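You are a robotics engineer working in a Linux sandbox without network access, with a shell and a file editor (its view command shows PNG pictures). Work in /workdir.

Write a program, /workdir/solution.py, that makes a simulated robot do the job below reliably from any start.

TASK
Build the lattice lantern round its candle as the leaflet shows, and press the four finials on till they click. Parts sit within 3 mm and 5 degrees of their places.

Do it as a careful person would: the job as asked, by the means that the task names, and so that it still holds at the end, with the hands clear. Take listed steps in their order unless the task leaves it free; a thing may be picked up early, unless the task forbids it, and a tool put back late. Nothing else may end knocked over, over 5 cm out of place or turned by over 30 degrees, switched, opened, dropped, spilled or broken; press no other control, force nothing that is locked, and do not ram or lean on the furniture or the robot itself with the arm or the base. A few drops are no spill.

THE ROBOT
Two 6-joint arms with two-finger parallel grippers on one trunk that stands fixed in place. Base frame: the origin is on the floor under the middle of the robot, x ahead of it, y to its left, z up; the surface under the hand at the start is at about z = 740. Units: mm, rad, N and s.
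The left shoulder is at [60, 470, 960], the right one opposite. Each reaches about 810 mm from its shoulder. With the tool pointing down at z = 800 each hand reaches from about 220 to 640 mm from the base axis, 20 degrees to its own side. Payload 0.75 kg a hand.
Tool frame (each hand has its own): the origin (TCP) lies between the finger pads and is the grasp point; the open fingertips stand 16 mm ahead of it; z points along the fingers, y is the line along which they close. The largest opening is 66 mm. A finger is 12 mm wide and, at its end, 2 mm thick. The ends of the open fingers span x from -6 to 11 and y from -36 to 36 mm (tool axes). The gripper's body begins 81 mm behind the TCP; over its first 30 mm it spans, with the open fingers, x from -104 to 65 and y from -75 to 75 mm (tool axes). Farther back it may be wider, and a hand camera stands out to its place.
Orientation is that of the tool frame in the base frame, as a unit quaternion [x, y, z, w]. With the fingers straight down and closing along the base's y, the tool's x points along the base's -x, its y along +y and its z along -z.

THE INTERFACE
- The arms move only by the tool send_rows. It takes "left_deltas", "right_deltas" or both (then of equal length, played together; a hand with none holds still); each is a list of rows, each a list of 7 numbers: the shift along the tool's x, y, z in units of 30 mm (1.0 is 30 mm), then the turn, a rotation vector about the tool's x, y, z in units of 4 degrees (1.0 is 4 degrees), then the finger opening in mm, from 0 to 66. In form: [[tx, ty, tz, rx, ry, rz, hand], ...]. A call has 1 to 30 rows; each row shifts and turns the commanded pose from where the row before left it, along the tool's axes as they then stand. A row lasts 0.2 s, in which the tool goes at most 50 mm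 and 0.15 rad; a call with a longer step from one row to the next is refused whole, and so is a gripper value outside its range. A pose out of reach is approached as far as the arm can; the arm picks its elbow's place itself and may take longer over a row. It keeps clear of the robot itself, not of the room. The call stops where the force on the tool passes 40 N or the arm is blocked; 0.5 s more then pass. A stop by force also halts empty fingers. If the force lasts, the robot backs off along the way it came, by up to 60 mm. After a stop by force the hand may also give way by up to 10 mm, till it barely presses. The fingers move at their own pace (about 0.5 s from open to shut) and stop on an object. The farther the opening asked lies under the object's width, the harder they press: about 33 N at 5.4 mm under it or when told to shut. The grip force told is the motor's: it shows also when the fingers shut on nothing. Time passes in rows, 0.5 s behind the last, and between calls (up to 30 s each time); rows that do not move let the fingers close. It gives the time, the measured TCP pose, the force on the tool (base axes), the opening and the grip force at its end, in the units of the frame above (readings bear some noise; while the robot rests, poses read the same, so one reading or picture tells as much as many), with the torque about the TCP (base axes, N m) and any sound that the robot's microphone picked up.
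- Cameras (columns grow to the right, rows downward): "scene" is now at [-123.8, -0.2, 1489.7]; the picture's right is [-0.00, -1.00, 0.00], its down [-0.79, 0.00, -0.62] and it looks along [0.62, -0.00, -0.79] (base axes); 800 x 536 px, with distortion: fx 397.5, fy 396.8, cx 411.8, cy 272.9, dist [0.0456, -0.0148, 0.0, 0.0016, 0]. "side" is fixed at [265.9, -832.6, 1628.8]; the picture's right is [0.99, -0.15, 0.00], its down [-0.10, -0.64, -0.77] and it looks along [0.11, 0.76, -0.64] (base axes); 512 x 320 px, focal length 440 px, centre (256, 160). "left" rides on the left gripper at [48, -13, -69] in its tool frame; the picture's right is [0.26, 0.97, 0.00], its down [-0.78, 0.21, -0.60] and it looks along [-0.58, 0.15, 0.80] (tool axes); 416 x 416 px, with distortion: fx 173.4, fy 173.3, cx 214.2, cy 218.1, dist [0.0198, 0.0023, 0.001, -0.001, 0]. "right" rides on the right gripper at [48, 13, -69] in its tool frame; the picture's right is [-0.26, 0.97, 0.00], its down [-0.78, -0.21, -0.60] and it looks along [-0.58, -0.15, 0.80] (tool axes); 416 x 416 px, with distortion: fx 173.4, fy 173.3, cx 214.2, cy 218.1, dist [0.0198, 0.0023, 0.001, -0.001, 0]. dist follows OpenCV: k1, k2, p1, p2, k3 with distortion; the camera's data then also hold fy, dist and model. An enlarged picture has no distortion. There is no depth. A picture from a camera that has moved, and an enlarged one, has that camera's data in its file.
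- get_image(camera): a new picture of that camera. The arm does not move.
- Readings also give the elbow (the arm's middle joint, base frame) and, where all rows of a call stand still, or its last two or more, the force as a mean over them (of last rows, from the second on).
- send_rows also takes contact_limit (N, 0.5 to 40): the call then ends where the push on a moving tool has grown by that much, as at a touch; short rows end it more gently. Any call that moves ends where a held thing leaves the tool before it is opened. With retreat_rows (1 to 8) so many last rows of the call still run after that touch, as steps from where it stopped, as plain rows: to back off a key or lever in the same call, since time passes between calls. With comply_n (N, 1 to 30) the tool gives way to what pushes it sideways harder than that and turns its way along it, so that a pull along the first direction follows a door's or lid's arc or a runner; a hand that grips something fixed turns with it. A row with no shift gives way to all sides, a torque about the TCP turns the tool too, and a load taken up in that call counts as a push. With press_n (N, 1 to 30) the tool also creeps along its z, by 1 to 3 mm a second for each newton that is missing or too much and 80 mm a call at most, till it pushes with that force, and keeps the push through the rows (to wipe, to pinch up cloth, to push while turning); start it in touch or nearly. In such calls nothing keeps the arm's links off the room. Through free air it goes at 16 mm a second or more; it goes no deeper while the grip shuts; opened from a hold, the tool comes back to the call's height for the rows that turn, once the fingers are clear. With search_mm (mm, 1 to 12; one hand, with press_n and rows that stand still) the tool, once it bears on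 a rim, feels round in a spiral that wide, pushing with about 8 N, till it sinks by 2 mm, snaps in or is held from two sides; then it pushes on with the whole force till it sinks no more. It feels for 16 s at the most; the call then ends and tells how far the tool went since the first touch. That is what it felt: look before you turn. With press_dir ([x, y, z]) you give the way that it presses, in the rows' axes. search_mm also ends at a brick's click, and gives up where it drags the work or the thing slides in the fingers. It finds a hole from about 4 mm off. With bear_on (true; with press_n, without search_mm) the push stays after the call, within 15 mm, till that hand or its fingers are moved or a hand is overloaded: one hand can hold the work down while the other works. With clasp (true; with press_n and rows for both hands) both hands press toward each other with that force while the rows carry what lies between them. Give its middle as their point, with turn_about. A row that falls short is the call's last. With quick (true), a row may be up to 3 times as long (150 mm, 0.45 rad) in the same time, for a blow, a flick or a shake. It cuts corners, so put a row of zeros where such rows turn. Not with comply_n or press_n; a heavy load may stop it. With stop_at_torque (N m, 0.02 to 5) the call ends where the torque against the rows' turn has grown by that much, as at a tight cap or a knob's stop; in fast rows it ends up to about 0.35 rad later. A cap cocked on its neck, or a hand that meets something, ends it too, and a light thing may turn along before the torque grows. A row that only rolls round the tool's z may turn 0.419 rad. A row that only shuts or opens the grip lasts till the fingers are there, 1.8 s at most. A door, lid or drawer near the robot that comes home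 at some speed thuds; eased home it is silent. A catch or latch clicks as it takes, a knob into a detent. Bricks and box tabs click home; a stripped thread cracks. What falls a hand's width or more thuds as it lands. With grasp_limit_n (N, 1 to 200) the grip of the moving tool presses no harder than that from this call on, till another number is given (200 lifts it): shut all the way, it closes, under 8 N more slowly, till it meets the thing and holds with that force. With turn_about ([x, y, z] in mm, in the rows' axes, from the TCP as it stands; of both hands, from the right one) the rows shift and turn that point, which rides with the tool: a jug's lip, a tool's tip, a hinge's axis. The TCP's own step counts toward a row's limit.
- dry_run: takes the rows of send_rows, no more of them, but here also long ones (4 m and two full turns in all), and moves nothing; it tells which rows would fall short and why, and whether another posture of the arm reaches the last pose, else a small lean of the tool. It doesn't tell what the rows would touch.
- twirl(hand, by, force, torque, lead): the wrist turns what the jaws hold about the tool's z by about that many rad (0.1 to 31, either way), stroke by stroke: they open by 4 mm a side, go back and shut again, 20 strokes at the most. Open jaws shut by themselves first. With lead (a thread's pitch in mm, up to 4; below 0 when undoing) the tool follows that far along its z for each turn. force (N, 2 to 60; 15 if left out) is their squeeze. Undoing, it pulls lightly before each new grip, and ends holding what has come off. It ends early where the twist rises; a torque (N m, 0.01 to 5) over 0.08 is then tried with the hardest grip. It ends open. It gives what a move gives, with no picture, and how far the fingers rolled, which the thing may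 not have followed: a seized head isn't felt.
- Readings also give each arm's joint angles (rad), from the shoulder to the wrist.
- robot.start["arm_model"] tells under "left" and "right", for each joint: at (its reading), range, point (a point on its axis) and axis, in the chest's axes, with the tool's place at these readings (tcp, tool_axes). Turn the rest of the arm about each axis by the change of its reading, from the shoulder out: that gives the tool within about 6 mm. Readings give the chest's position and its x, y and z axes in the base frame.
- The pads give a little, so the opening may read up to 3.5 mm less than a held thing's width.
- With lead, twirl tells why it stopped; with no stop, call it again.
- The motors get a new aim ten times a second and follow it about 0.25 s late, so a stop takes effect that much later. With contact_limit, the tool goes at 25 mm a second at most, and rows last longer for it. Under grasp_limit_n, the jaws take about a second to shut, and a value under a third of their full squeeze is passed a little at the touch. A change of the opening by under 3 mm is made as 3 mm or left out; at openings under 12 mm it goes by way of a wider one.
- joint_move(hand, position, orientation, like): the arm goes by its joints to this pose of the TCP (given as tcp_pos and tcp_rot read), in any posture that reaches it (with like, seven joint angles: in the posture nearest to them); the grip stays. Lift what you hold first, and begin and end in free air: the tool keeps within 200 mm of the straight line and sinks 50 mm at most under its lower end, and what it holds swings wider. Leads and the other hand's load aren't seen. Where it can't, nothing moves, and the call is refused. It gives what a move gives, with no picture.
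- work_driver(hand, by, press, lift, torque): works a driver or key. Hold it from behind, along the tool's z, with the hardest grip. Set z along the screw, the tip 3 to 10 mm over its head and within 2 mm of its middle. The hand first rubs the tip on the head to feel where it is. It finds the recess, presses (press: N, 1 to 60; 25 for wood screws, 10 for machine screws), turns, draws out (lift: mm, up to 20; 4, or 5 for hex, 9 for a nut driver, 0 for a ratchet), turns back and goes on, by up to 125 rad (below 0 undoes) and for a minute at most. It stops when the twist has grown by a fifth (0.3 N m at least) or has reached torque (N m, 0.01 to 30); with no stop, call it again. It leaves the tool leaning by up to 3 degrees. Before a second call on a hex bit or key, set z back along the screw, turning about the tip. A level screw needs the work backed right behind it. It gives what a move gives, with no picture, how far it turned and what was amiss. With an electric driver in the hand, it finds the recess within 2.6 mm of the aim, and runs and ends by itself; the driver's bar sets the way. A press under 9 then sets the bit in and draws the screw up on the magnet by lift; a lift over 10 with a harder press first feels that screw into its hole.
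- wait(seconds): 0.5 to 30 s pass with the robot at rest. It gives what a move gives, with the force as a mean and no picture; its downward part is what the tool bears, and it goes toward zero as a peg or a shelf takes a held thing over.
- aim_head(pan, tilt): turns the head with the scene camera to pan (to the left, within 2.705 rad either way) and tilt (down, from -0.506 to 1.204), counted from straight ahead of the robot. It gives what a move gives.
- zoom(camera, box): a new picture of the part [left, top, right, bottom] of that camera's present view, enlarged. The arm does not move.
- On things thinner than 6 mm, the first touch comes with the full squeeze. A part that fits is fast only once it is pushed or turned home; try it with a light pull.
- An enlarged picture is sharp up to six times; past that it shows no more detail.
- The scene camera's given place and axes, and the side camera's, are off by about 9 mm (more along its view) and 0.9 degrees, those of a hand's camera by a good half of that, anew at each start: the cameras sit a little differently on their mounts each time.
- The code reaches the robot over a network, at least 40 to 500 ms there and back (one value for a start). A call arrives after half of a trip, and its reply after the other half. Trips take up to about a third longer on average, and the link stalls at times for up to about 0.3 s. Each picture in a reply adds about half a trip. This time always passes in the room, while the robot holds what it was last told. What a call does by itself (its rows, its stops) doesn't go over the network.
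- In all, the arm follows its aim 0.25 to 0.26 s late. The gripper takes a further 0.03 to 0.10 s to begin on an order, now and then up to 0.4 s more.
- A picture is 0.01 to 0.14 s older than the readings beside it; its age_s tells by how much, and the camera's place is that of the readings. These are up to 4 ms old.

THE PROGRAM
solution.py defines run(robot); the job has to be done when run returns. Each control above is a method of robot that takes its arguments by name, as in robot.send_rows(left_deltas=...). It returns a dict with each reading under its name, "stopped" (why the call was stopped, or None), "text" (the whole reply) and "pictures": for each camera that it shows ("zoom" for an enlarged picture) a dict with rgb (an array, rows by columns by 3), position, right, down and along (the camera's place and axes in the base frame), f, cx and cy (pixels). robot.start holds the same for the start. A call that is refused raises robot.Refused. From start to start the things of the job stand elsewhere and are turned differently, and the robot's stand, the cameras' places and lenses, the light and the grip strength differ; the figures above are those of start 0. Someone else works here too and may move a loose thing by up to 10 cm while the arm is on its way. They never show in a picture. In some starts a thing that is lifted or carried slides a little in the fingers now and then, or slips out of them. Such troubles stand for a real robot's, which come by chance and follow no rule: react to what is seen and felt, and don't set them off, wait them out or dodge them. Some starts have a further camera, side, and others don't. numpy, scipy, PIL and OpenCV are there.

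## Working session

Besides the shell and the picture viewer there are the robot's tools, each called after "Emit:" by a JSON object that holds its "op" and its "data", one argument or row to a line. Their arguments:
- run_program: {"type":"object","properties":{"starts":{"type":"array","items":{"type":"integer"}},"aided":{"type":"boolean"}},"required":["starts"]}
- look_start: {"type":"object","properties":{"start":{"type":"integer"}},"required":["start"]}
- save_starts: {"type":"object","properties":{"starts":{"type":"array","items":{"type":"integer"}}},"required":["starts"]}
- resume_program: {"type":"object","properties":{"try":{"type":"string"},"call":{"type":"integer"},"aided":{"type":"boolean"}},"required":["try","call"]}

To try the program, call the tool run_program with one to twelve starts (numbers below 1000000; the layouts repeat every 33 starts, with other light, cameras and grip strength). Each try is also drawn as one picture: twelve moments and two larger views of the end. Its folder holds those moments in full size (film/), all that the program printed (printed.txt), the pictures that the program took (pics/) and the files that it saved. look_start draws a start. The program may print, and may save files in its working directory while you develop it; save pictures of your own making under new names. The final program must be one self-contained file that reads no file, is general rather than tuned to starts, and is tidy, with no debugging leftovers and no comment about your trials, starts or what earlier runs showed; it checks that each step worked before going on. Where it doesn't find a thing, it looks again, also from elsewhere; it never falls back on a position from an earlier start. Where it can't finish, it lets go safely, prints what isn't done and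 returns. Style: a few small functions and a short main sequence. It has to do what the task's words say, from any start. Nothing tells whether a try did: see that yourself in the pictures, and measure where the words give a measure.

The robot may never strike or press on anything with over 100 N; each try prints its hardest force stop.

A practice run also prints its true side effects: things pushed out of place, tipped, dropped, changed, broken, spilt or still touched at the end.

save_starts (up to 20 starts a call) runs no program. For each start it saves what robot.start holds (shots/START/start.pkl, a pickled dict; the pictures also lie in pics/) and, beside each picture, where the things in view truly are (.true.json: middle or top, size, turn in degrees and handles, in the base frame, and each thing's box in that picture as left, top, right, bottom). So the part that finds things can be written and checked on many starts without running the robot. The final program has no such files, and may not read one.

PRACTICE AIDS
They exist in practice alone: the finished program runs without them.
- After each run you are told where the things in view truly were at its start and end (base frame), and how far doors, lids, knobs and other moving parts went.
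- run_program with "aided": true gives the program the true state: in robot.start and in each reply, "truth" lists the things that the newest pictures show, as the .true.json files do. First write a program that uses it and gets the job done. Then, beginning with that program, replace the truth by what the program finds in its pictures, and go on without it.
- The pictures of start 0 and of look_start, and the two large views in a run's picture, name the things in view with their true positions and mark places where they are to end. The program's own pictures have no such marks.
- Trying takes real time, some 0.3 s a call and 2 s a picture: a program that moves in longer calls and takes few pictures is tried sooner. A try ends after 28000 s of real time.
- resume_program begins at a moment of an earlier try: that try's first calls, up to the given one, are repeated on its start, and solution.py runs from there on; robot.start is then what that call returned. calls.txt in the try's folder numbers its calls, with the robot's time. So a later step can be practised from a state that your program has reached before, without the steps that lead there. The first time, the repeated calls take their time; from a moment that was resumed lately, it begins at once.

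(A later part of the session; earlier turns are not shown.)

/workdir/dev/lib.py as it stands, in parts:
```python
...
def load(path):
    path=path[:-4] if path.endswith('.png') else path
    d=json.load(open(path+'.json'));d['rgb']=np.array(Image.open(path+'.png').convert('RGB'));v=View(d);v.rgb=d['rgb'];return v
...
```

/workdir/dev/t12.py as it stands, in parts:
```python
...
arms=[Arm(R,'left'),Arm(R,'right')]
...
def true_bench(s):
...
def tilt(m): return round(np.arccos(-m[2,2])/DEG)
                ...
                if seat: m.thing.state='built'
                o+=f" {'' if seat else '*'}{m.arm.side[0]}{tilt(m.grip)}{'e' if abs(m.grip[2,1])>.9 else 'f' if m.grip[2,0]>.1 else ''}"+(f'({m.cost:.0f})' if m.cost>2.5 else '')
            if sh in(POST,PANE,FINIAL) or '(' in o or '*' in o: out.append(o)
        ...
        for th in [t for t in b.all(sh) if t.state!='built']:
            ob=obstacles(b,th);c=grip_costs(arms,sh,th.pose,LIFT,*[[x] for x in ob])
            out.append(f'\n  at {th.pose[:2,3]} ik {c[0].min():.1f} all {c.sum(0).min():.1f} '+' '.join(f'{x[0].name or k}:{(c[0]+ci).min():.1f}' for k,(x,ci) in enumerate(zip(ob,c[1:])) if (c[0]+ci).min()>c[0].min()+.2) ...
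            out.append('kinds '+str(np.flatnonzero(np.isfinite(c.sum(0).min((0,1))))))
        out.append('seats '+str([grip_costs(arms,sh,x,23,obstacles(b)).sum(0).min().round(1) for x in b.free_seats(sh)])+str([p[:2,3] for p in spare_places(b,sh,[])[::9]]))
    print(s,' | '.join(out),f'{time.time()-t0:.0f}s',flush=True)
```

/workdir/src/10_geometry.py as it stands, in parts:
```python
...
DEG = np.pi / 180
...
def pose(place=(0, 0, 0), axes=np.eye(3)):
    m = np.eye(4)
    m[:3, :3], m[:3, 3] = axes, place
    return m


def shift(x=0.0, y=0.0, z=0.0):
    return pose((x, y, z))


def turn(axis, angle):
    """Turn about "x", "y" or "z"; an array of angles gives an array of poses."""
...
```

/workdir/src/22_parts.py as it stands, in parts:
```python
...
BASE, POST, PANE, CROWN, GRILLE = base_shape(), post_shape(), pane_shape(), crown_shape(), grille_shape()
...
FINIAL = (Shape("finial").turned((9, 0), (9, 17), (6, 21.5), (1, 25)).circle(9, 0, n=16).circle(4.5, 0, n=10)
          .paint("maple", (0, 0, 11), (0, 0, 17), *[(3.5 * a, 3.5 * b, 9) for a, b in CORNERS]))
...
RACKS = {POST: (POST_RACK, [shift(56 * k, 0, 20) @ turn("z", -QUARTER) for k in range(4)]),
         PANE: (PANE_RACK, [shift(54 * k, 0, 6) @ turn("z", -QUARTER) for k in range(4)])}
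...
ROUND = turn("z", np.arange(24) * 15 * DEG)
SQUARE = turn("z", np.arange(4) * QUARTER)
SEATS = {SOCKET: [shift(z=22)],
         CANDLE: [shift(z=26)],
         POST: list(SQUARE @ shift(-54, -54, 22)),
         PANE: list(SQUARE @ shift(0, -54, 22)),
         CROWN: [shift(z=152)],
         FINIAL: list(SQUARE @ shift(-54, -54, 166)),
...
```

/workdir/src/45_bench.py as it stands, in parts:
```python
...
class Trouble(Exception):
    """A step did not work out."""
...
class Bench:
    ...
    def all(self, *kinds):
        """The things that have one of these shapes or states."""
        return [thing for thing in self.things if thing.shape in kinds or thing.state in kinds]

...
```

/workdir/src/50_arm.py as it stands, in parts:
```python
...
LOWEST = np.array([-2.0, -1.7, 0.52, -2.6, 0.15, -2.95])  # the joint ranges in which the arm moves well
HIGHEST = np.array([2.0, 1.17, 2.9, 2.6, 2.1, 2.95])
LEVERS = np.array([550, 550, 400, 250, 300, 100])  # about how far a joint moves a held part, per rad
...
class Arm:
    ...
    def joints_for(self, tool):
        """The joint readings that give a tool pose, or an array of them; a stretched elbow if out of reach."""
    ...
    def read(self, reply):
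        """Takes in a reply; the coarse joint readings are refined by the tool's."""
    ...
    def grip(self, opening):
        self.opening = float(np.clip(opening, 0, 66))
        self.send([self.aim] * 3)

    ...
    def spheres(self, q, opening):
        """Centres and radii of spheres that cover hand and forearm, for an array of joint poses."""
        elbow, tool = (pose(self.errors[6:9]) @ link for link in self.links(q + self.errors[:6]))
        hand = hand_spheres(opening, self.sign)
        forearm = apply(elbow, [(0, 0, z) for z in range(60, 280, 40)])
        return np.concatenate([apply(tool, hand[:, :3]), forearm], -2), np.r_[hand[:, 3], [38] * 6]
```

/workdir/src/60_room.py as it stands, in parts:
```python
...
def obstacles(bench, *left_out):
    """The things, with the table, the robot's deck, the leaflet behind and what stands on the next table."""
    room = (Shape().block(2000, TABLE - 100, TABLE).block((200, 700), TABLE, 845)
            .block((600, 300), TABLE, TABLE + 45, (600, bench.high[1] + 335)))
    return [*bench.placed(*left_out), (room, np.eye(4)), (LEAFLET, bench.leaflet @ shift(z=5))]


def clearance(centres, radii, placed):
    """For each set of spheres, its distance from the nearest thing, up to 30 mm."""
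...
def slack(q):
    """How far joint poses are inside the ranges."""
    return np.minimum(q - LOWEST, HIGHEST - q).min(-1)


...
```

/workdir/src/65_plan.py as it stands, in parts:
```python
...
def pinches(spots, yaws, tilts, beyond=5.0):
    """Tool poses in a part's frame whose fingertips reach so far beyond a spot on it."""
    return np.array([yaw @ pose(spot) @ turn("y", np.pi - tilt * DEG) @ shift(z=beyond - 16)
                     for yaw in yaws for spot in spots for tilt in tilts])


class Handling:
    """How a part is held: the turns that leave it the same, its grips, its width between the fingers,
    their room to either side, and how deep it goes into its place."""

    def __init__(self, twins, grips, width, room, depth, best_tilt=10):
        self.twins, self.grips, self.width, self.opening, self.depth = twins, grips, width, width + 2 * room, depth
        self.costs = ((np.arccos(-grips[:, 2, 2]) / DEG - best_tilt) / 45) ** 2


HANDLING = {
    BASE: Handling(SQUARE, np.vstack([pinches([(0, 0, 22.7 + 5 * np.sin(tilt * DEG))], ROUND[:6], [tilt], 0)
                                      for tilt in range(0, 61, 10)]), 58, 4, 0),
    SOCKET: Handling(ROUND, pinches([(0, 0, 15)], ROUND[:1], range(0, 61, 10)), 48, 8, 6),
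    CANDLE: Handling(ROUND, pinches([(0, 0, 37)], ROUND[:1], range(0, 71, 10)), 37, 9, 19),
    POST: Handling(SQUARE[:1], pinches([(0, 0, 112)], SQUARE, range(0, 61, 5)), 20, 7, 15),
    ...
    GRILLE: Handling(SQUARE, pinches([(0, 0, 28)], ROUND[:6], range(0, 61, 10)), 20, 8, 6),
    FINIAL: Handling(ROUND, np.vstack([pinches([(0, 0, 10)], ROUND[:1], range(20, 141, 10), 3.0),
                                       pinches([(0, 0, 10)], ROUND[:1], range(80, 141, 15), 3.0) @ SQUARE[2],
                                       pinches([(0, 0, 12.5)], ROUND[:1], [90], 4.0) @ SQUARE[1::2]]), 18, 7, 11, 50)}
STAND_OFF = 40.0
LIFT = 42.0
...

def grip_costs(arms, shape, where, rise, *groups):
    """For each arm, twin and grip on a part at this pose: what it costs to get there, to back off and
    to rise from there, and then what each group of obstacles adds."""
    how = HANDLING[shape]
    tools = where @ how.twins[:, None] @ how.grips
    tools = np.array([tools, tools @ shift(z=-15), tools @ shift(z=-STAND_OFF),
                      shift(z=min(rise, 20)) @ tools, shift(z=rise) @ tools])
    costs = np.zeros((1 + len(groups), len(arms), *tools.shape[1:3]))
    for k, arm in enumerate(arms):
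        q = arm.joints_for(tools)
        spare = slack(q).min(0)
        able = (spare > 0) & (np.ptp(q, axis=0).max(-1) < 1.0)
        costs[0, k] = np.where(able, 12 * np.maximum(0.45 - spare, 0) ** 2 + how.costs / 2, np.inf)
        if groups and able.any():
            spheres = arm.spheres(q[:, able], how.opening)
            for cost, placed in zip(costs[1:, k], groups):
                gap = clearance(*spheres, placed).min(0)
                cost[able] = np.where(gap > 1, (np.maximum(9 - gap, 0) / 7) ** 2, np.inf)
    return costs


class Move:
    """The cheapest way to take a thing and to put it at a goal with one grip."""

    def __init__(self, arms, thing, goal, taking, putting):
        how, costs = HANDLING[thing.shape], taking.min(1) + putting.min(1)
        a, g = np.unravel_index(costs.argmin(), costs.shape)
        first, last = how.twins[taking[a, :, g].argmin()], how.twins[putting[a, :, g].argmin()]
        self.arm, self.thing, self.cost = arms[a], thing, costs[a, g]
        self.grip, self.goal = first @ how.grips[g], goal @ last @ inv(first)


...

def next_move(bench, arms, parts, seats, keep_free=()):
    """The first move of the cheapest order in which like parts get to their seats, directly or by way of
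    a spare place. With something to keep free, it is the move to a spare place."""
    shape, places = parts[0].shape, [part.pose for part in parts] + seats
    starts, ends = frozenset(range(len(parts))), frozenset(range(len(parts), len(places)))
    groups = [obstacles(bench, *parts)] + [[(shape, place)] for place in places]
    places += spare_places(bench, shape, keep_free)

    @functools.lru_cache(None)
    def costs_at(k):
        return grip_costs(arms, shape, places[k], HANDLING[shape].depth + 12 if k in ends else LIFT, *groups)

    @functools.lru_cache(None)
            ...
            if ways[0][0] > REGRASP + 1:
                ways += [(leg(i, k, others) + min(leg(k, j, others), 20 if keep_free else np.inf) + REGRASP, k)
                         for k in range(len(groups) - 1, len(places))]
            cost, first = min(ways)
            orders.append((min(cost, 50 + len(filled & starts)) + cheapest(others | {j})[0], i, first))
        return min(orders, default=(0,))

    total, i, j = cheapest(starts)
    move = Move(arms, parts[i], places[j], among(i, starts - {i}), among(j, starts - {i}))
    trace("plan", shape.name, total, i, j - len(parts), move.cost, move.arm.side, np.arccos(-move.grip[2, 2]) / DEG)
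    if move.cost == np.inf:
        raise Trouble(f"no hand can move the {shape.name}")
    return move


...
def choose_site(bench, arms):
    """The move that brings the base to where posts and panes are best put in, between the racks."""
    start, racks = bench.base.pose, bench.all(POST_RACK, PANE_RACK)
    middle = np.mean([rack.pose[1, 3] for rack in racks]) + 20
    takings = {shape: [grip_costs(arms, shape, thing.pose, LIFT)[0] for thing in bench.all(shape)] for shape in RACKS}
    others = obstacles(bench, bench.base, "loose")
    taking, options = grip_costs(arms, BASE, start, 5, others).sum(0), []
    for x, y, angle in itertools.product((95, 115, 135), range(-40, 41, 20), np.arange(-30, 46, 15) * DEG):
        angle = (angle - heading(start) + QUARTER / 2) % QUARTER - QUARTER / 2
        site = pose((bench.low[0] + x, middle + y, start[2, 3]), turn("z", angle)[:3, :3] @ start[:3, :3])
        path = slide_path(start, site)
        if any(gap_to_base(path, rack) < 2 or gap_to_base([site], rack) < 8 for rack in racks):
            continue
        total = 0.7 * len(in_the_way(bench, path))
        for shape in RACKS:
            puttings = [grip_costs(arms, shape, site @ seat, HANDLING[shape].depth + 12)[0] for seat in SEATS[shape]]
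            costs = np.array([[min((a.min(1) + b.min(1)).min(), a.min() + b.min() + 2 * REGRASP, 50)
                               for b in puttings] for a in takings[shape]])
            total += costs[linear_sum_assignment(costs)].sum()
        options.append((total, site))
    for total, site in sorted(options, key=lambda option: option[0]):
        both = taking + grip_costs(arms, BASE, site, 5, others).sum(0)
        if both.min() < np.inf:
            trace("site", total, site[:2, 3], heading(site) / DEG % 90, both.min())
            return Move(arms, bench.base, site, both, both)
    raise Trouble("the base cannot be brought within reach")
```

```bash
cd /workdir; cat > dev/ed.py <<'E'
def edit(f,*pairs):
    f='/workdir/'+f;s=open(f).read()
    for a,b in pairs:
        assert s.count(a)==1,(f,a,s.count(a))
        s=s.replace(a,b)
    open(f,'w').write(s)
def cut(f,start,end,new):
    f='/workdir/'+f;s=open(f).read();a=s.index(start);b=s.index(end,a) if end else len(s)
    open(f,'w').write(s[:a]+new+s[b:])
E
cd dev; python - <<'E'
from ed import *
edit('src/65_plan.py',
('''    their room to either side, and how deep it goes into its place."""

    def __init__(self, twins, grips, width, room, depth, best_tilt=10):
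        self.twins, self.grips, self.width, self.opening, self.depth = twins, grips, width, width + 2 * room, depth
        self.costs = ((np.arccos(-grips[:, 2, 2]) / DEG - best_tilt) / 45) ** 2
''','''    their room to either side, and how deep it goes into its place. Makeshift grips only serve to fetch it."""

    def __init__(self, twins, grips, width, room, depth, best_tilt=10, makeshift=()):
        self.twins, self.width, self.opening, self.depth = twins, width, width + 2 * room, depth
        self.grips = np.vstack([grips, *makeshift])
        self.firm = np.arange(len(self.grips)) < len(grips)
        self.costs = np.where(self.firm, ((np.arccos(-self.grips[:, 2, 2]) / DEG - best_tilt) / 45) ** 2, 3)
'''),
('''    FINIAL: Handling(ROUND, np.vstack([pinches([(0, 0, 10)], ROUND[:1], range(20, 141, 10), 3.0),
                                       pinches([(0, 0, 10)], ROUND[:1], range(80, 141, 15), 3.0) @ SQUARE[2],
                                       pinches([(0, 0, 12.5)], ROUND[:1], [90], 4.0) @ SQUARE[1::2]]), 18, 7, 11, 50)}
''','''    FINIAL: Handling(ROUND, pinches([(0, 0, 10)], ROUND[:1], range(20, 141, 10), 3.0), 18, 7, 11, 50, [
        pinches([(0, 0, 10)], ROUND[:1], range(80, 141, 15), 3.0) @ SQUARE[2],
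        pinches([(0, 0, 12.5)], ROUND[:1], [90], 4.0) @ SQUARE[1::2],
        shift(z=10) @ pinches([(0, 0, 0)], turn("x", np.array([-32, -16, 16, 32]) * DEG), (55, 65, 115, 125), 3.0)])}
'''),
('''        return grip_costs(arms, shape, places[k], HANDLING[shape].depth + 12 if k in ends else LIFT, *groups)
''','''        if k not in ends:
            return grip_costs(arms, shape, places[k], LIFT, *groups)
        return np.where(how.firm, grip_costs(arms, shape, places[k], how.depth + 12, *groups), np.inf)
'''),
('''    starts, ends = frozenset''','''    how, starts, ends = HANDLING[shape], frozenset'''))
edit('dev/t12.py',("""{'e' if abs(m.grip[2,1])>.9 else""","""{'e' if abs(m.grip[2,1])>.9 else 's' if abs(m.grip[2,1])>.1 else"""))
E
timeout 500 python t12.py 7 13 30 32
```

```text
7 site 95,-162,0 l10 c0.1 | xsoc | pos: l10 l10 l10 l10 | pan: r28 l28 r42 r35 | FAIL fin: r70 r80(3) | 
  at [626.85 -71.3 ] ik 1.3 all inf pane rack:2.6 17:3.5 | kinds [] | seats [np.float64(0.5), np.float64(0.5)][array([475., 405.]), array([ 430., -270.]), array([ 295., -120.]), array([460., 330.]), array([ 385., -210.])] 30s
13 site 95,-162,0 r30 c1.8 | xsoc | xfin | xfin | pos: l30 r35 r25 l40 | pan: r7 r7 r7 r7 | fin: r50 *r111s(5) r50 r50 41s
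30 site 95,-142,15 l30 c1.7 | xsoc | xgri | xfin | pos: l10 l20 l20 l10 | pan: r35 r7 r7 r35 | FAIL fin: *r90 r50 r70(3) | 
  at [640.83 -91.25] ik 1.6 all inf pane rack:4.0 17:3.8 | kinds [] | seats [np.float64(0.5), np.float64(0.5)][array([ 460., -345.]), array([460., 345.]), array([295., 135.]), array([445., 270.]), array([ 310., -150.])] 48s
32 site 95,-142,15 l40 c2.6 | xcan | pos: l20 l10 l10 l20 | pan: r7 r7 r35 r35 | FAIL fin: *r90e(5) r50 r60 | 
  at [ 609.64 -177.29] ik 1.6 all inf pane rack:2.4 17:2.4 | kinds [] | seats [np.float64(0.5), np.float64(0.5)][array([ 460., -345.]), array([415., 240.]), array([475., 375.]), array([295., 135.]), array([ 310., -150.])] 44s
```

```bash
cd /workdir/dev; cat > t20.py <<'E'
from t12 import *
rng=np.random.default_rng(0)
for s in (7,13,30,32):
    b=true_bench(s);b.things=[t for t in b.things if t.state!='racked' and t.shape is not BASE]
    for th in b.all(FINIAL):
        if th.pose[0,3]<600: continue
        ob=obstacles(b,th);n=60000
        z=rng.uniform(5,16,n);tilt=rng.uniform(40,140,n);lean=rng.uniform(-25,25,n);skew=rng.uniform(-35,35,n);bey=rng.uniform(1,4,n);flip=rng.integers(2,size=n)
        G=turn('z',lean*DEG)@np.array([shift(z=v) for v in z])@turn('x',skew*DEG)@turn('y',np.pi-tilt*DEG)@np.array([shift(z=v-16) for v in bey])@SQUARE[2*flip]
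        T=th.pose@G;T=np.array([T,T@shift(z=-15),T@shift(z=-40),shift(z=20)@T,shift(z=42)@T])
        q=arms[1].joints_for(T);sl=slack(q).min(0);ok=np.flatnonzero(sl>0.03)
        for op in (32,27):
            gap=np.concatenate([clearance(*arms[1].spheres(q[:,c],op),ob).min(0) for c in np.array_split(ok,20)])
            for name,m in (('any',np.ones(len(ok),bool)),('noskew',abs(skew[ok])<6),('z10',abs(z[ok]-10)<1.5)):
                k=np.argmax(np.where(m,gap,-99));i=ok[k]
                print(s,th.pose[:2,3],op,name,'gap %.1f'%gap[k],'z %.0f tilt %.0f lean %.0f skew %.0f bey %.1f flip %d slack %.2f'%(z[i],tilt[i],lean[i],skew[i],bey[i],flip[i],sl[i]),q[0,i],(gap[m]>2).sum())
E
timeout 560 python t20.py
```

```text
7 [626.85 -71.3 ] 32 any gap 3.7 z 14 tilt 58 lean -9 skew 32 bey 1.5 flip 0 slack 0.04 [ 0.66  1.13  0.77 -0.21  0.77 -2.44] 41
7 [626.85 -71.3 ] 32 noskew gap 2.0 z 7 tilt 57 lean -10 skew -2 bey 1.2 flip 0 slack 0.06 [0.54 1.11 0.85 0.4  0.66 2.77] 0
7 [626.85 -71.3 ] 32 z10 gap 3.4 z 9 tilt 59 lean -10 skew 21 bey 1.2 flip 0 slack 0.04 [ 0.61  1.13  0.78 -0.01  0.72 -2.78] 15
7 [626.85 -71.3 ] 27 any gap 3.8 z 9 tilt 59 lean -10 skew 21 bey 1.2 flip 0 slack 0.04 [ 0.61  1.13  0.78 -0.01  0.72 -2.78] 61
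7 [626.85 -71.3 ] 27 noskew gap 2.3 z 7 tilt 57 lean -10 skew -2 bey 1.2 flip 0 slack 0.06 [0.54 1.11 0.85 0.4  0.66 2.77] 2
7 [626.85 -71.3 ] 27 z10 gap 3.8 z 9 tilt 59 lean -10 skew 21 bey 1.2 flip 0 slack 0.04 [ 0.61  1.13  0.78 -0.01  0.72 -2.78] 22
13 [ 606.76 -283.17] 32 any gap 6.7 z 9 tilt 101 lean -2 skew 32 bey 1.0 flip 1 slack 0.16 [ 0.37  0.93  1.1  -0.11  0.92 -2.78] 970
13 [ 606.76 -283.17] 32 noskew gap 6.2 z 14 tilt 100 lean -2 skew -3 bey 1.4 flip 1 slack 0.15 [0.33 0.96 1.04 0.02 0.96 2.79] 185
13 [ 606.76 -283.17] 32 z10 gap 6.7 z 9 tilt 101 lean -2 skew 32 bey 1.0 flip 1 slack 0.16 [ 0.37  0.93  1.1  -0.11  0.92 -2.78] 242
13 [ 606.76 -283.17] 27 any gap 6.8 z 9 tilt 101 lean -2 skew 32 bey 1.0 flip 1 slack 0.16 [ 0.37  0.93  1.1  -0.11  0.92 -2.78] 1459
13 [ 606.76 -283.17] 27 noskew gap 6.5 z 15 tilt 108 lean 1 skew 5 bey 1.2 flip 1 slack 0.09 [0.31 0.88 1.21 0.12 0.75 2.84] 274
13 [ 606.76 -283.17] 27 z10 gap 6.8 z 9 tilt 101 lean -2 skew 32 bey 1.0 flip 1 slack 0.16 [ 0.37  0.93  1.1  -0.11  0.92 -2.78] 381
30 [640.83 -91.25] 32 any gap 3.8 z 7 tilt 51 lean -2 skew -33 bey 1.2 flip 1 slack 0.03 [ 0.7   1.14  0.84 -0.64  0.67  1.08] 20
30 [640.83 -91.25] 32 noskew gap -0.5 z 15 tilt 66 lean -22 skew -4 bey 1.6 flip 0 slack 0.03 [ 0.68  1.14  0.79 -0.39  0.71 -1.69] 0
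30 [640.83 -91.25] 32 z10 gap 3.4 z 10 tilt 49 lean -2 skew -31 bey 2.0 flip 0 slack 0.03 [ 0.72  1.14  0.85 -0.73  0.67 -1.96] 4
30 [640.83 -91.25] 27 any gap 4.0 z 7 tilt 53 lean -6 skew -29 bey 1.5 flip 0 slack 0.03 [ 0.7   1.14  0.84 -0.64  0.66 -1.97] 61
30 [640.83 -91.25] 27 noskew gap 0.4 z 15 tilt 66 lean -22 skew -4 bey 1.6 flip 0 slack 0.03 [ 0.68  1.14  0.79 -0.39  0.71 -1.69] 0
30 [640.83 -91.25] 27 z10 gap 3.9 z 10 tilt 49 lean -2 skew -31 bey 2.0 flip 0 slack 0.03 [ 0.72  1.14  0.85 -0.73  0.67 -1.96] 11
30 [ 626.68 -173.01] 32 any gap 6.9 z 6 tilt 76 lean 0 skew 4 bey 1.1 flip 0 slack 0.05 [0.46 1.12 0.71 0.07 1.08 2.83] 888
30 [ 626.68 -173.01] 32 noskew gap 6.9 z 6 tilt 76 lean 0 skew 4 bey 1.1 flip 0 slack 0.05 [0.46 1.12 0.71 0.07 1.08 2.83] 233
30 [ 626.68 -173.01] 32 z10 gap 6.0 z 9 tilt 73 lean -3 skew 10 bey 1.1 flip 0 slack 0.04 [0.44 1.05 0.88 0.12 0.94 2.9 ] 244
30 [ 626.68 -173.01] 27 any gap 6.9 z 6 tilt 76 lean 0 skew 4 bey 1.1 flip 0 slack 0.05 [0.46 1.12 0.71 0.07 1.08 2.83] 1423
30 [ 626.68 -173.01] 27 noskew gap 6.9 z 6 tilt 76 lean 0 skew 4 bey 1.1 flip 0 slack 0.05 [0.46 1.12 0.71 0.07 1.08 2.83] 351
30 [ 626.68 -173.01] 27 z10 gap 6.4 z 9 tilt 72 lean -1 skew -6 bey 1.0 flip 0 slack 0.12 [0.42 1.05 0.87 0.2  0.94 2.57] 390
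32 [ 609.64 -177.29] 32 any gap 6.2 z 11 tilt 108 lean 3 skew 34 bey 1.1 flip 1 slack 0.09 [ 0.51  1.05  0.87 -0.05  0.94 -2.85] 474
32 [ 609.64 -177.29] 32 noskew gap 6.1 z 16 tilt 106 lean 1 skew 2 bey 1.3 flip 1 slack 0.05 [0.46 1.12 0.73 0.14 1.05 2.74] 119
32 [ 609.64 -177.29] 32 z10 gap 6.2 z 11 tilt 108 lean 3 skew 34 bey 1.1 flip 1 slack 0.09 [ 0.51  1.05  0.87 -0.05  0.94 -2.85] 112
32 [ 609.64 -177.29] 27 any gap 6.3 z 10 tilt 104 lean 4 skew 33 bey 1.0 flip 1 slack 0.05 [ 0.49  1.12  0.72  0.01  1.08 -2.9 ] 893
32 [ 609.64 -177.29] 27 noskew gap 6.3 z 16 tilt 106 lean 1 skew 2 bey 1.3 flip 1 slack 0.05 [0.46 1.12 0.73 0.14 1.05 2.74] 217
32 [ 609.64 -177.29] 27 z10 gap 6.3 z 10 tilt 104 lean 4 skew 33 bey 1.0 flip 1 slack 0.05 [ 0.49  1.12  0.72  0.01  1.08 -2.9 ] 214
32 [ 691.2  -267.43] 32 any gap 3.4 z 10 tilt 48 lean -0 skew -32 bey 1.9 flip 1 slack 0.13 [ 0.48  1.04  1.06 -0.88  0.66  1.39] 21
32 [ 691.2  -267.43] 32 noskew gap 1.6 z 10 tilt 83 lean -19 skew -4 bey 1.3 flip 0 slack 0.04 [ 0.32  1.13  0.72  0.03  0.94 -2.02] 0
32 [ 691.2  -267.43] 32 z10 gap 3.4 z 10 tilt 48 lean -0 skew -32 bey 1.9 flip 1 slack 0.13 [ 0.48  1.04  1.06 -0.88  0.66  1.39] 10
32 [ 691.2  -267.43] 27 any gap 3.4 z 16 tilt 53 lean -5 skew -33 bey 1.2 flip 1 slack 0.16 [ 0.46  1.01  1.11 -0.78  0.59  1.33] 56
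32 [ 691.2  -267.43] 27 noskew gap 2.2 z 10 tilt 83 lean -19 skew -4 bey 1.3 flip 0 slack 0.04 [ 0.32  1.13  0.72  0.03  0.94 -2.02] 1
32 [ 691.2  -267.43] 27 z10 gap 3.4 z 10 tilt 48 lean -0 skew -32 bey 1.9 flip 1 slack 0.13 [ 0.48  1.04  1.06 -0.88  0.66  1.39] 25
```

```bash
cd /workdir/dev; python - <<'E'
import pickle,glob,re
s=pickle.load(open('../shots/12/start.pkl','rb'))
m=s['arm_model']['right']
print([j['range'] for j in m['joints']] if 'joints' in m else m)
print(s.keys())
E
cat x3.py x5.py | head -60; grep -h -i -E 'short|limit|reach' ../runs/0{07,08,10,11}*/printed.txt | sort | uniq -c | sort -rn | head -12 | cut -c1-260
```

```text
{'at': [-0.60755, 0.06562, 0.0, 1.79507, -0.00105, 1.30847, -0.60511], 'range': [[-3.05433, 3.05433], [-1.81514, 1.22173], [0.0, 0.0], [0.03491, 3.10669], [-3.05433, 3.05433], [-1.8326, 2.19911], [-3.05433, 3.05433]], 'point': [[60.0, -470.0, -48.1], [60.0, -470.0, 0.0], [60.0, -470.0, 0.0], [124.9, -515.2, 295.5], [282.3, -624.6, 238.3], [361.0, -679.3, 209.7], [358.5, -677.7, 105.0]], 'axis': [[0.0, 0.0, 1.0], [0.5709, 0.821, 0.0], [0.0, 0.0, 0.0], [0.5709, 0.821, 0.0], [0.7868, -0.5471, -0.2858], [0.5707, 0.8212, -0.001], [-0.0232, 0.0149, -0.9996]], 'slides': [False, False, False, False, False, False, False], 'tcp': [356.4, -676.3, 10.0], 'tool_axes': [[-0.9997, 0.0028, 0.0225], [0.0031, 0.9999, 0.0148], [-0.0224, 0.0149, -0.9996]]}
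dict_keys(['stopped', 'text', 't', 'left_tcp_pos', 'left_tcp_rot', 'left_force', 'left_ft_torque', 'left_grip_width', 'left_gripper_force', 'left_joint angles', 'left_elbow', 'right_tcp_pos', 'right_tcp_rot', 'right_force', 'right_ft_torque', 'right_grip_width', 'right_gripper_force', 'right_joint angles', 'right_elbow', 'chest position', 'chest axes', 'head pan, tilt', 'pictures', 'arm_model'])


def run(robot):
    import pickle
    arm = Arm(robot, "left"); other = Arm(robot, "right")
    clear_the_view(arm); clear_the_view(other)
    goal = arm.joints_for(shift(440, 60, 900) @ turn("z", -0.8) @ turn("y", np.pi - 0.1))
    up = arm.joints_for(shift(400, 100, 1020) @ turn("z", -0.8) @ turn("y", np.pi - 0.1))
    arm.follow(np.vstack([np.linspace(arm.q, up, 30), np.linspace(up, goal, 30)]))
    log = []
    a0 = arm.aim.copy()
    for k in range(48):
        if k < 8: arm.send([arm.aim] * 2)
        elif k < 28: arm.send([a0 + np.array([0, 0.5, 1.5, 0, 0, 0]) * (k - 8) * 1e-3] * 2)
        elif k < 34: arm.read(robot.wait(seconds=1))
        else: arm.send([arm.aim + np.array([1, 0, 0, 0, 0, 0]) * 1e-3] * 6)
        p = robot.zoom(camera="left", box=[110, 20, 330, 240])["pictures"]["zoom"]
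        log.append((arm.aim.copy(), arm.q.copy(), {k: v for k, v in arm.reply.items() if k != "pictures"}, p))
    pickle.dump((log, arm.mount), open("log.pkl", "wb"))


def run(robot):
    import pickle
    arms = [Arm(robot, side) for side in ("left", "right")]
    for arm in arms:
        clear_the_view(arm)
    log = []
    for arm, goal in ((arms[0], shift(380, 60, 1030) @ turn("z", -0.5) @ turn("y", np.pi - 0.2)),
                      (arms[1], shift(450, 0, 1050) @ turn("z", 0.5) @ turn("y", np.pi - 0.7))):
        q0 = arm.joints_for(goal); q1 = arm.joints_for(shift(z=20) @ goal)
        arm.follow(np.linspace(arm.q, q0, 30))
        def ramp(a, b, n, ease=False):
            s = np.arange(1, n + 1) / n
            s = (1 - np.cos(np.pi * s)) / 2 if ease else s
            return list(a + np.outer(s, b - a))
        def wiggle(amp, n, hold, lo=0.0):
            return [q0 + amp * 1e-3 * (lo + (1 - lo) * (1 - k / n)) * (-1) ** k for k in range(n) for _ in range(hold)] + [q0]
        wr = np.array([0, 0, 0, 10, 12, 10.]); al = np.array([12, 22, 16, 10, 12, 10.])
        S = {"slow": lambda: arm.send(ramp(q1, q0, 25)),
             "ease": lambda: arm.send(ramp(q1, q0, 14, True)),
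             "mid": lambda: arm.send(ramp(q1, q0, 6)),
             "fast": lambda: arm.send(ramp(q1, q0, 2)),
             "touch": lambda: arm.send(ramp(q1, q0, 6), contact_limit=30),
             "wrist": lambda: arm.send(ramp(q1, q0, 6) + wiggle(wr, 14, 1)),
             "all1": lambda: arm.send(ramp(q1, q0, 6) + wiggle(al * 1.0, 20, 1)),
             "all2": lambda: arm.send(ramp(q1, q0, 4) + wiggle(al * 0.9, 12, 2))}
        for name, f in S.items():
            for k in range(8):
                arm.send(ramp(arm.aim, q1, 4)); up = arm.q - q1
                f(); a = arm.q - q0
                arm.read(robot.wait(seconds=3)); b = arm.q - q0
                log.append((arm.side, name, up, a, b, q0, arm.reply["t"]))
        arm.follow(np.linspace(arm.q, arm.joints_for(parked(arm)), 30))
    pickle.dump(log, open("log.pkl", "wb"))
```

```bash
cd /workdir/dev; python - <<'E'
from ed import *
edit('src/50_arm.py',('HIGHEST = np.array([2.0, 1.17,','HIGHEST = np.array([2.0, 1.19,'))
edit('src/65_plan.py',
('''    their room to either side, and how deep it goes into its place. Makeshift grips only serve to fetch it."""

    def __init__(self, twins, grips, width, room, depth, best_tilt=10, makeshift=()):
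        self.twins, self.width, self.opening, self.depth = twins, width, width + 2 * room, depth
        self.grips = np.vstack([grips, *makeshift])
        self.firm = np.arange(len(self.grips)) < len(grips)
        self.costs = np.where(self.firm, ((np.arccos(-self.grips[:, 2, 2]) / DEG - best_tilt) / 45) ** 2, 3)
''','''    their room to either side, and how deep it goes into its place."""

    def __init__(self, twins, grips, width, room, depth, best_tilt=10):
        self.twins, self.grips, self.width, self.opening, self.depth = twins, grips, width, width + 2 * room, depth
        self.costs = ((np.arccos(-grips[:, 2, 2]) / DEG - best_tilt) / 45) ** 2
'''),
('''    FINIAL: Handling(ROUND, pinches([(0, 0, 10)], ROUND[:1], range(20, 141, 10), 3.0), 18, 7, 11, 50, [
        pinches([(0, 0, 10)], ROUND[:1], range(80, 141, 15), 3.0) @ SQUARE[2],
        pinches([(0, 0, 12.5)], ROUND[:1], [90], 4.0) @ SQUARE[1::2],
        shift(z=10) @ pinches([(0, 0, 0)], turn("x", np.array([-32, -16, 16, 32]) * DEG), (55, 65, 115, 125), 3.0)])}
''','''    FINIAL: Handling(ROUND, np.vstack([pinches([(0, 0, 10)], ROUND[:1], range(20, 141, 10), 3.0),
                                       pinches([(0, 0, 10)], ROUND[:1], range(80, 141, 15), 3.0) @ SQUARE[2]]),
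                     18, 7, 11, 50)}
'''),
('def grip_costs(arms, shape, where','def grip_costs(arms, how, where'),
('''    how = HANDLING[shape]
    tools = where''','''    tools = where'''),
('''    def __init__(self, arms, thing, goal, taking, putting):
        how, costs = HANDLING[thing.shape], taking.min(1) + putting.min(1)
''','''    def __init__(self, arms, thing, how, goal, taking, putting):
        costs = taking.min(1) + putting.min(1)
'''),
('self.arm, self.thing, self.cost = arms[a], thing, costs[a, g]','self.arm, self.thing, self.how, self.cost = arms[a], thing, how, costs[a, g]'),
('''        if k not in ends:
            return grip_costs(arms, shape, places[k], LIFT, *groups)
        return np.where(how.firm, grip_costs(arms, shape, places[k], how.depth + 12, *groups), np.inf)
''','''        return grip_costs(arms, how, places[k], how.depth + 12 if k in ends else LIFT, *groups)
'''),
('Move(arms, parts[i], places[j]','Move(arms, parts[i], how, places[j]'),
('''    if move.cost == np.inf:
        raise Trouble(f"no hand can move the {shape.name}")
    return move
''','''    if move.cost == np.inf and shape is FINIAL:
        move = awkward_move(bench, arms, parts[i], places[len(groups) - 1:])
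    if move.cost == np.inf:
        raise Trouble(f"no hand can move the {shape.name}")
    return move
'''),
('''def next_move(''','''def awkward_move(bench, arms, finial, places):
    """Fetches a finial that lies too far off for the usual grips, with the best of many skewed ones."""
    rng, count, placed = np.random.default_rng(0), 20000, obstacles(bench, finial)
    lean, skew, tilt = rng.uniform((-15, -33, 45), (15, 33, 135), (count, 3)).T * DEG
    grips = turn("z", lean) @ turn("x", skew) @ turn("y", tilt) @ shift(z=-14) @ SQUARE[2 * rng.integers(2, size=count)]
    grips[:, 2, 3] += rng.uniform(6, 15, count)
    costs = grip_costs(arms, Handling(ROUND[:1], grips, 18, 6, 0, 90), finial.pose, LIFT, placed).sum(0)
    best = np.argsort(costs.min((0, 1)))[:40]
    how = Handling(ROUND[:1], grips[best], 18, 6, 0, 90)
    return min((Move(arms, finial, how, place, costs[..., best], grip_costs(arms, how, place, LIFT, placed).sum(0))
                for place in places), key=lambda move: move.cost)


def next_move('''),
('[grip_costs(arms, shape, thing.pose, LIFT)[0] for thing in bench.all(shape)] for shape in RACKS}','[grip_costs(arms, HANDLING[shape], thing.pose, LIFT)[0] for thing in bench.all(shape)]\n               for shape in RACKS}'),
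('grip_costs(arms, BASE, start, 5, others)','grip_costs(arms, HANDLING[BASE], start, 5, others)'),
('''            puttings = [grip_costs(arms, shape, site @ seat, HANDLING[shape].depth + 12)[0] for seat in SEATS[shape]]
''','''            how = HANDLING[shape]
            puttings = [grip_costs(arms, how, site @ seat, how.depth + 12)[0] for seat in SEATS[shape]]
'''),
('grip_costs(arms, BASE, site, 5, others)','grip_costs(arms, HANDLING[BASE], site, 5, others)'),
('Move(arms, bench.base, site, both, both)','Move(arms, bench.base, HANDLING[BASE], site, both, both)'))
edit('dev/t12.py',('c=grip_costs(arms,sh,','c=grip_costs(arms,HANDLING[sh],'),('[grip_costs(arms,sh,x,23','[grip_costs(arms,HANDLING[sh],x,23'))
E
(timeout 570 python t12.py 7 13 30 32 0 1 2 3 4 5 6 8 9 10 11 12 14 > /tmp/a.txt &) ; timeout 570 python t12.py 15 16 17 18 19 20 21 22 23 24 25 26 27 28 29 31 > /tmp/b.txt; sleep 8; cat /tmp/a.txt /tmp/b.txt
```

```text
7 site 95,-102,-15 l10 c0.0 | pos: l10 l10 l10 l10 | pan: l28 r42 l42 r42 | fin: r90 r80f *r60s(3) r50 27s
13 site 95,-162,0 r30 c1.6 | xsoc | xfin | xfin | pos: r35 l30 r25 l40 | pan: r7 r7 r7 r7 | fin: r50 r50 *r103s r50 46s
30 site 95,-142,15 l30 c1.5 | xsoc | xgri | xfin | pos: l20 l10 l10 l20 | pan: r35 r7 r7 r35 | fin: r50 r70(3) *r63s(3) r50 38s
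32 site 95,-142,15 l40 c2.6 | xcan | pos: l20 l10 l10 l20 | pan: r7 r7 r35 r35 | fin: r50 *r107s r60 *r58s(3) r60 46s
0 site 95,-162,0 l30 c1.4 | xsoc | xfin | xfin | pos: l10 l15 l10 l15 | pan: l49(3) r35 r56(3) r42 | fin: r80f l50 l50 18s
1 site 95,-142,15 l30 c1.4 | xsoc | xcan | pos: l20 l10 l10 l20 | pan: r35 r7 r7 r35 | fin: r70 r80f r60 8s
2 site 95,-142,15 l30 c1.9 | xsoc | xfin | pos: l20 l10 l10 l20 | pan: r7 r7 r35 r35 | fin: r50 r50 r80f 14s
3 site 95,-122,0 r50 c3.6 | xsoc | pos: l15 *l10 l40 l40 l40 | pan: r7 r28 r42 r7 | fin: r95f(5) r70 r70 14s
4 site 95,-122,0 r30 c1.5 | xfin | xfin | pos: l10 *l15 l40 l40 l40 | pan: r7 r28 r42 r7 | fin: r50 r70 r50 17s
5 site 95,-182,0 l20 c0.2 | xfin | xfin | pos: l10 l10 l10 l10 | pan: r21 l42 r28 r35 | fin: l60 r60 l60 30s
6 site 95,-142,15 r30 c1.4 | xsoc | xfin | pos: l20 l10 l10 l20 | pan: r35 r7 r7 r35 | fin: r50 *r110f(3) r50 r60 29s
8 site 115,-182,0 l30 c0.7 | xfin | pos: l25 l15 l10 l10 | pan: l42 r35 r14 r14 | fin: r50 r50 r60 12s
9 site 95,-122,0 r30 c1.1 | xgri | xfin | xfin | pos: l10 *l15 l40 l40 l40 | pan: r28 r7 r42 r7 | fin: r50 *r140(8) r80f r60 37s
10 site 95,-122,0 r40 c3.7 | xfin | xfin | pos: l10 *l15 l40 l40 l40 | pan: r28 r7 r42 r7 | fin: r50 r80f r50 28s
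11 site 95,-142,15 l40 c2.8 | xsoc | xcan | pos: l20 l10 l10 l20 | pan: r7 r7 r35 r35 | fin: r80f r60 *r80s r60 36s
12 site 95,-162,0 l20 c0.2 | pos: l20 l10 l10 l10 | pan: r14 l49(3) r14 r35 | fin: l50(3) r95f(3) *r90(3) r50 27s
14 site 95,-162,0 r30 c0.7 | xsoc | pos: r35 l30 r25 l40 | pan: r7 r7 r7 r7 | fin: r50 r60 r80f(3) 25s
15 site 95,-122,15 r40 c2.5 | xcan | pos: l20 l10 l40 l30 | pan: r49 r21 r42 r21 | fin: r50 r60 r70 7s
16 site 95,-162,0 r30 c0.7 | xsoc | xfin | pos: r35 l30 r25 l40 | pan: r7 r7 r7 r7 | fin: r60 r50 l50 15s
17 site 95,-142,15 l40 c2.5 | xsoc | pos: l20 l10 l10 l20 | pan: r7 r35 r7 r35 | fin: r70 *r90(3) r50 *r64s(3) r80f 51s
18 site 95,-142,15 l30 c1.8 | xsoc | xfin | xfin | pos: l20 l10 l10 l20 | pan: r7 r7 r35 r35 | fin: r60 r50 r80f 40s
19 site 95,-102,0 r30 c3.0 | xcan | xfin | pos: l10 l30 *l25 l35 l40 | pan: r14 r49 r14 r35 | fin: *r125f(4) r95f(5) r50 l50 26s
20 site 135,-142,30 l20 c0.1 | pos: l10 l10 l10 l10 | pan: l28 l42 r49 r35 | fin: r50 r50 *r106s r60 50s
21 site 95,-122,0 r40 c2.2 | xsoc | xfin | pos: l15 *l10 l40 l40 l40 | pan: r7 r28 r42 r7 | fin: r50 r95f(6) *r98s(3) r70 47s
22 site 95,-142,15 r30 c1.6 | xcan | pos: l20 l10 l10 l20 | pan: r7 r7 r35 r35 | fin: r60 r70 *r65s r60 33s
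23 site 95,-142,15 l40 c2.6 | xsoc | xcan | xfin | pos: l20 l10 l10 l20 | pan: r7 r7 r35 r35 | fin: r80f r50 r60 23s
24 site 95,-182,0 l20 c0.5 | xsoc | xcan | pos: l10 l10 l10 l10 | pan: r28 r21 l42 r35 | fin: r60 *r110(4) r50 r60 21s
25 site 95,-142,15 l30 c1.8 | xsoc | xfin | pos: l20 l10 l10 l20 | pan: r7 r7 r35 r35 | fin: r50 r80f r50 14s
26 site 95,-102,0 r40 c2.0 | xcan | pos: l10 l30 *l25 l35 l40 | pan: r49 r35 r14 r14 | fin: *r110(4) r80f r50 r95f(4) 34s
27 site 95,-142,15 r20 c1.1 | pos: l20 l10 l10 l20 | pan: r35 r7 r7 r35 | fin: r50 *r95f(4) r50 r60 21s
28 site 95,-122,15 l30 c1.1 | xsoc | xcan | pos: l15 l10 l10 l20 | pan: r14 r42 r14 r42 | fin: *r95f r80f r50 r80f(4) 37s
29 site 95,-102,0 r20 c0.5 | xgri | xfin | can: r50(3) | pos: l20 l10 l25 l30 | pan: r7 r21 r42 r7 | fin: r50 r60 r80f 33s
31 site 95,-142,0 r20 c1.0 | xcan | pos: r35 r20 l30 l40 | pan: r7 r7 r7 r7 | fin: r60 r95f(3) r60 14s
```

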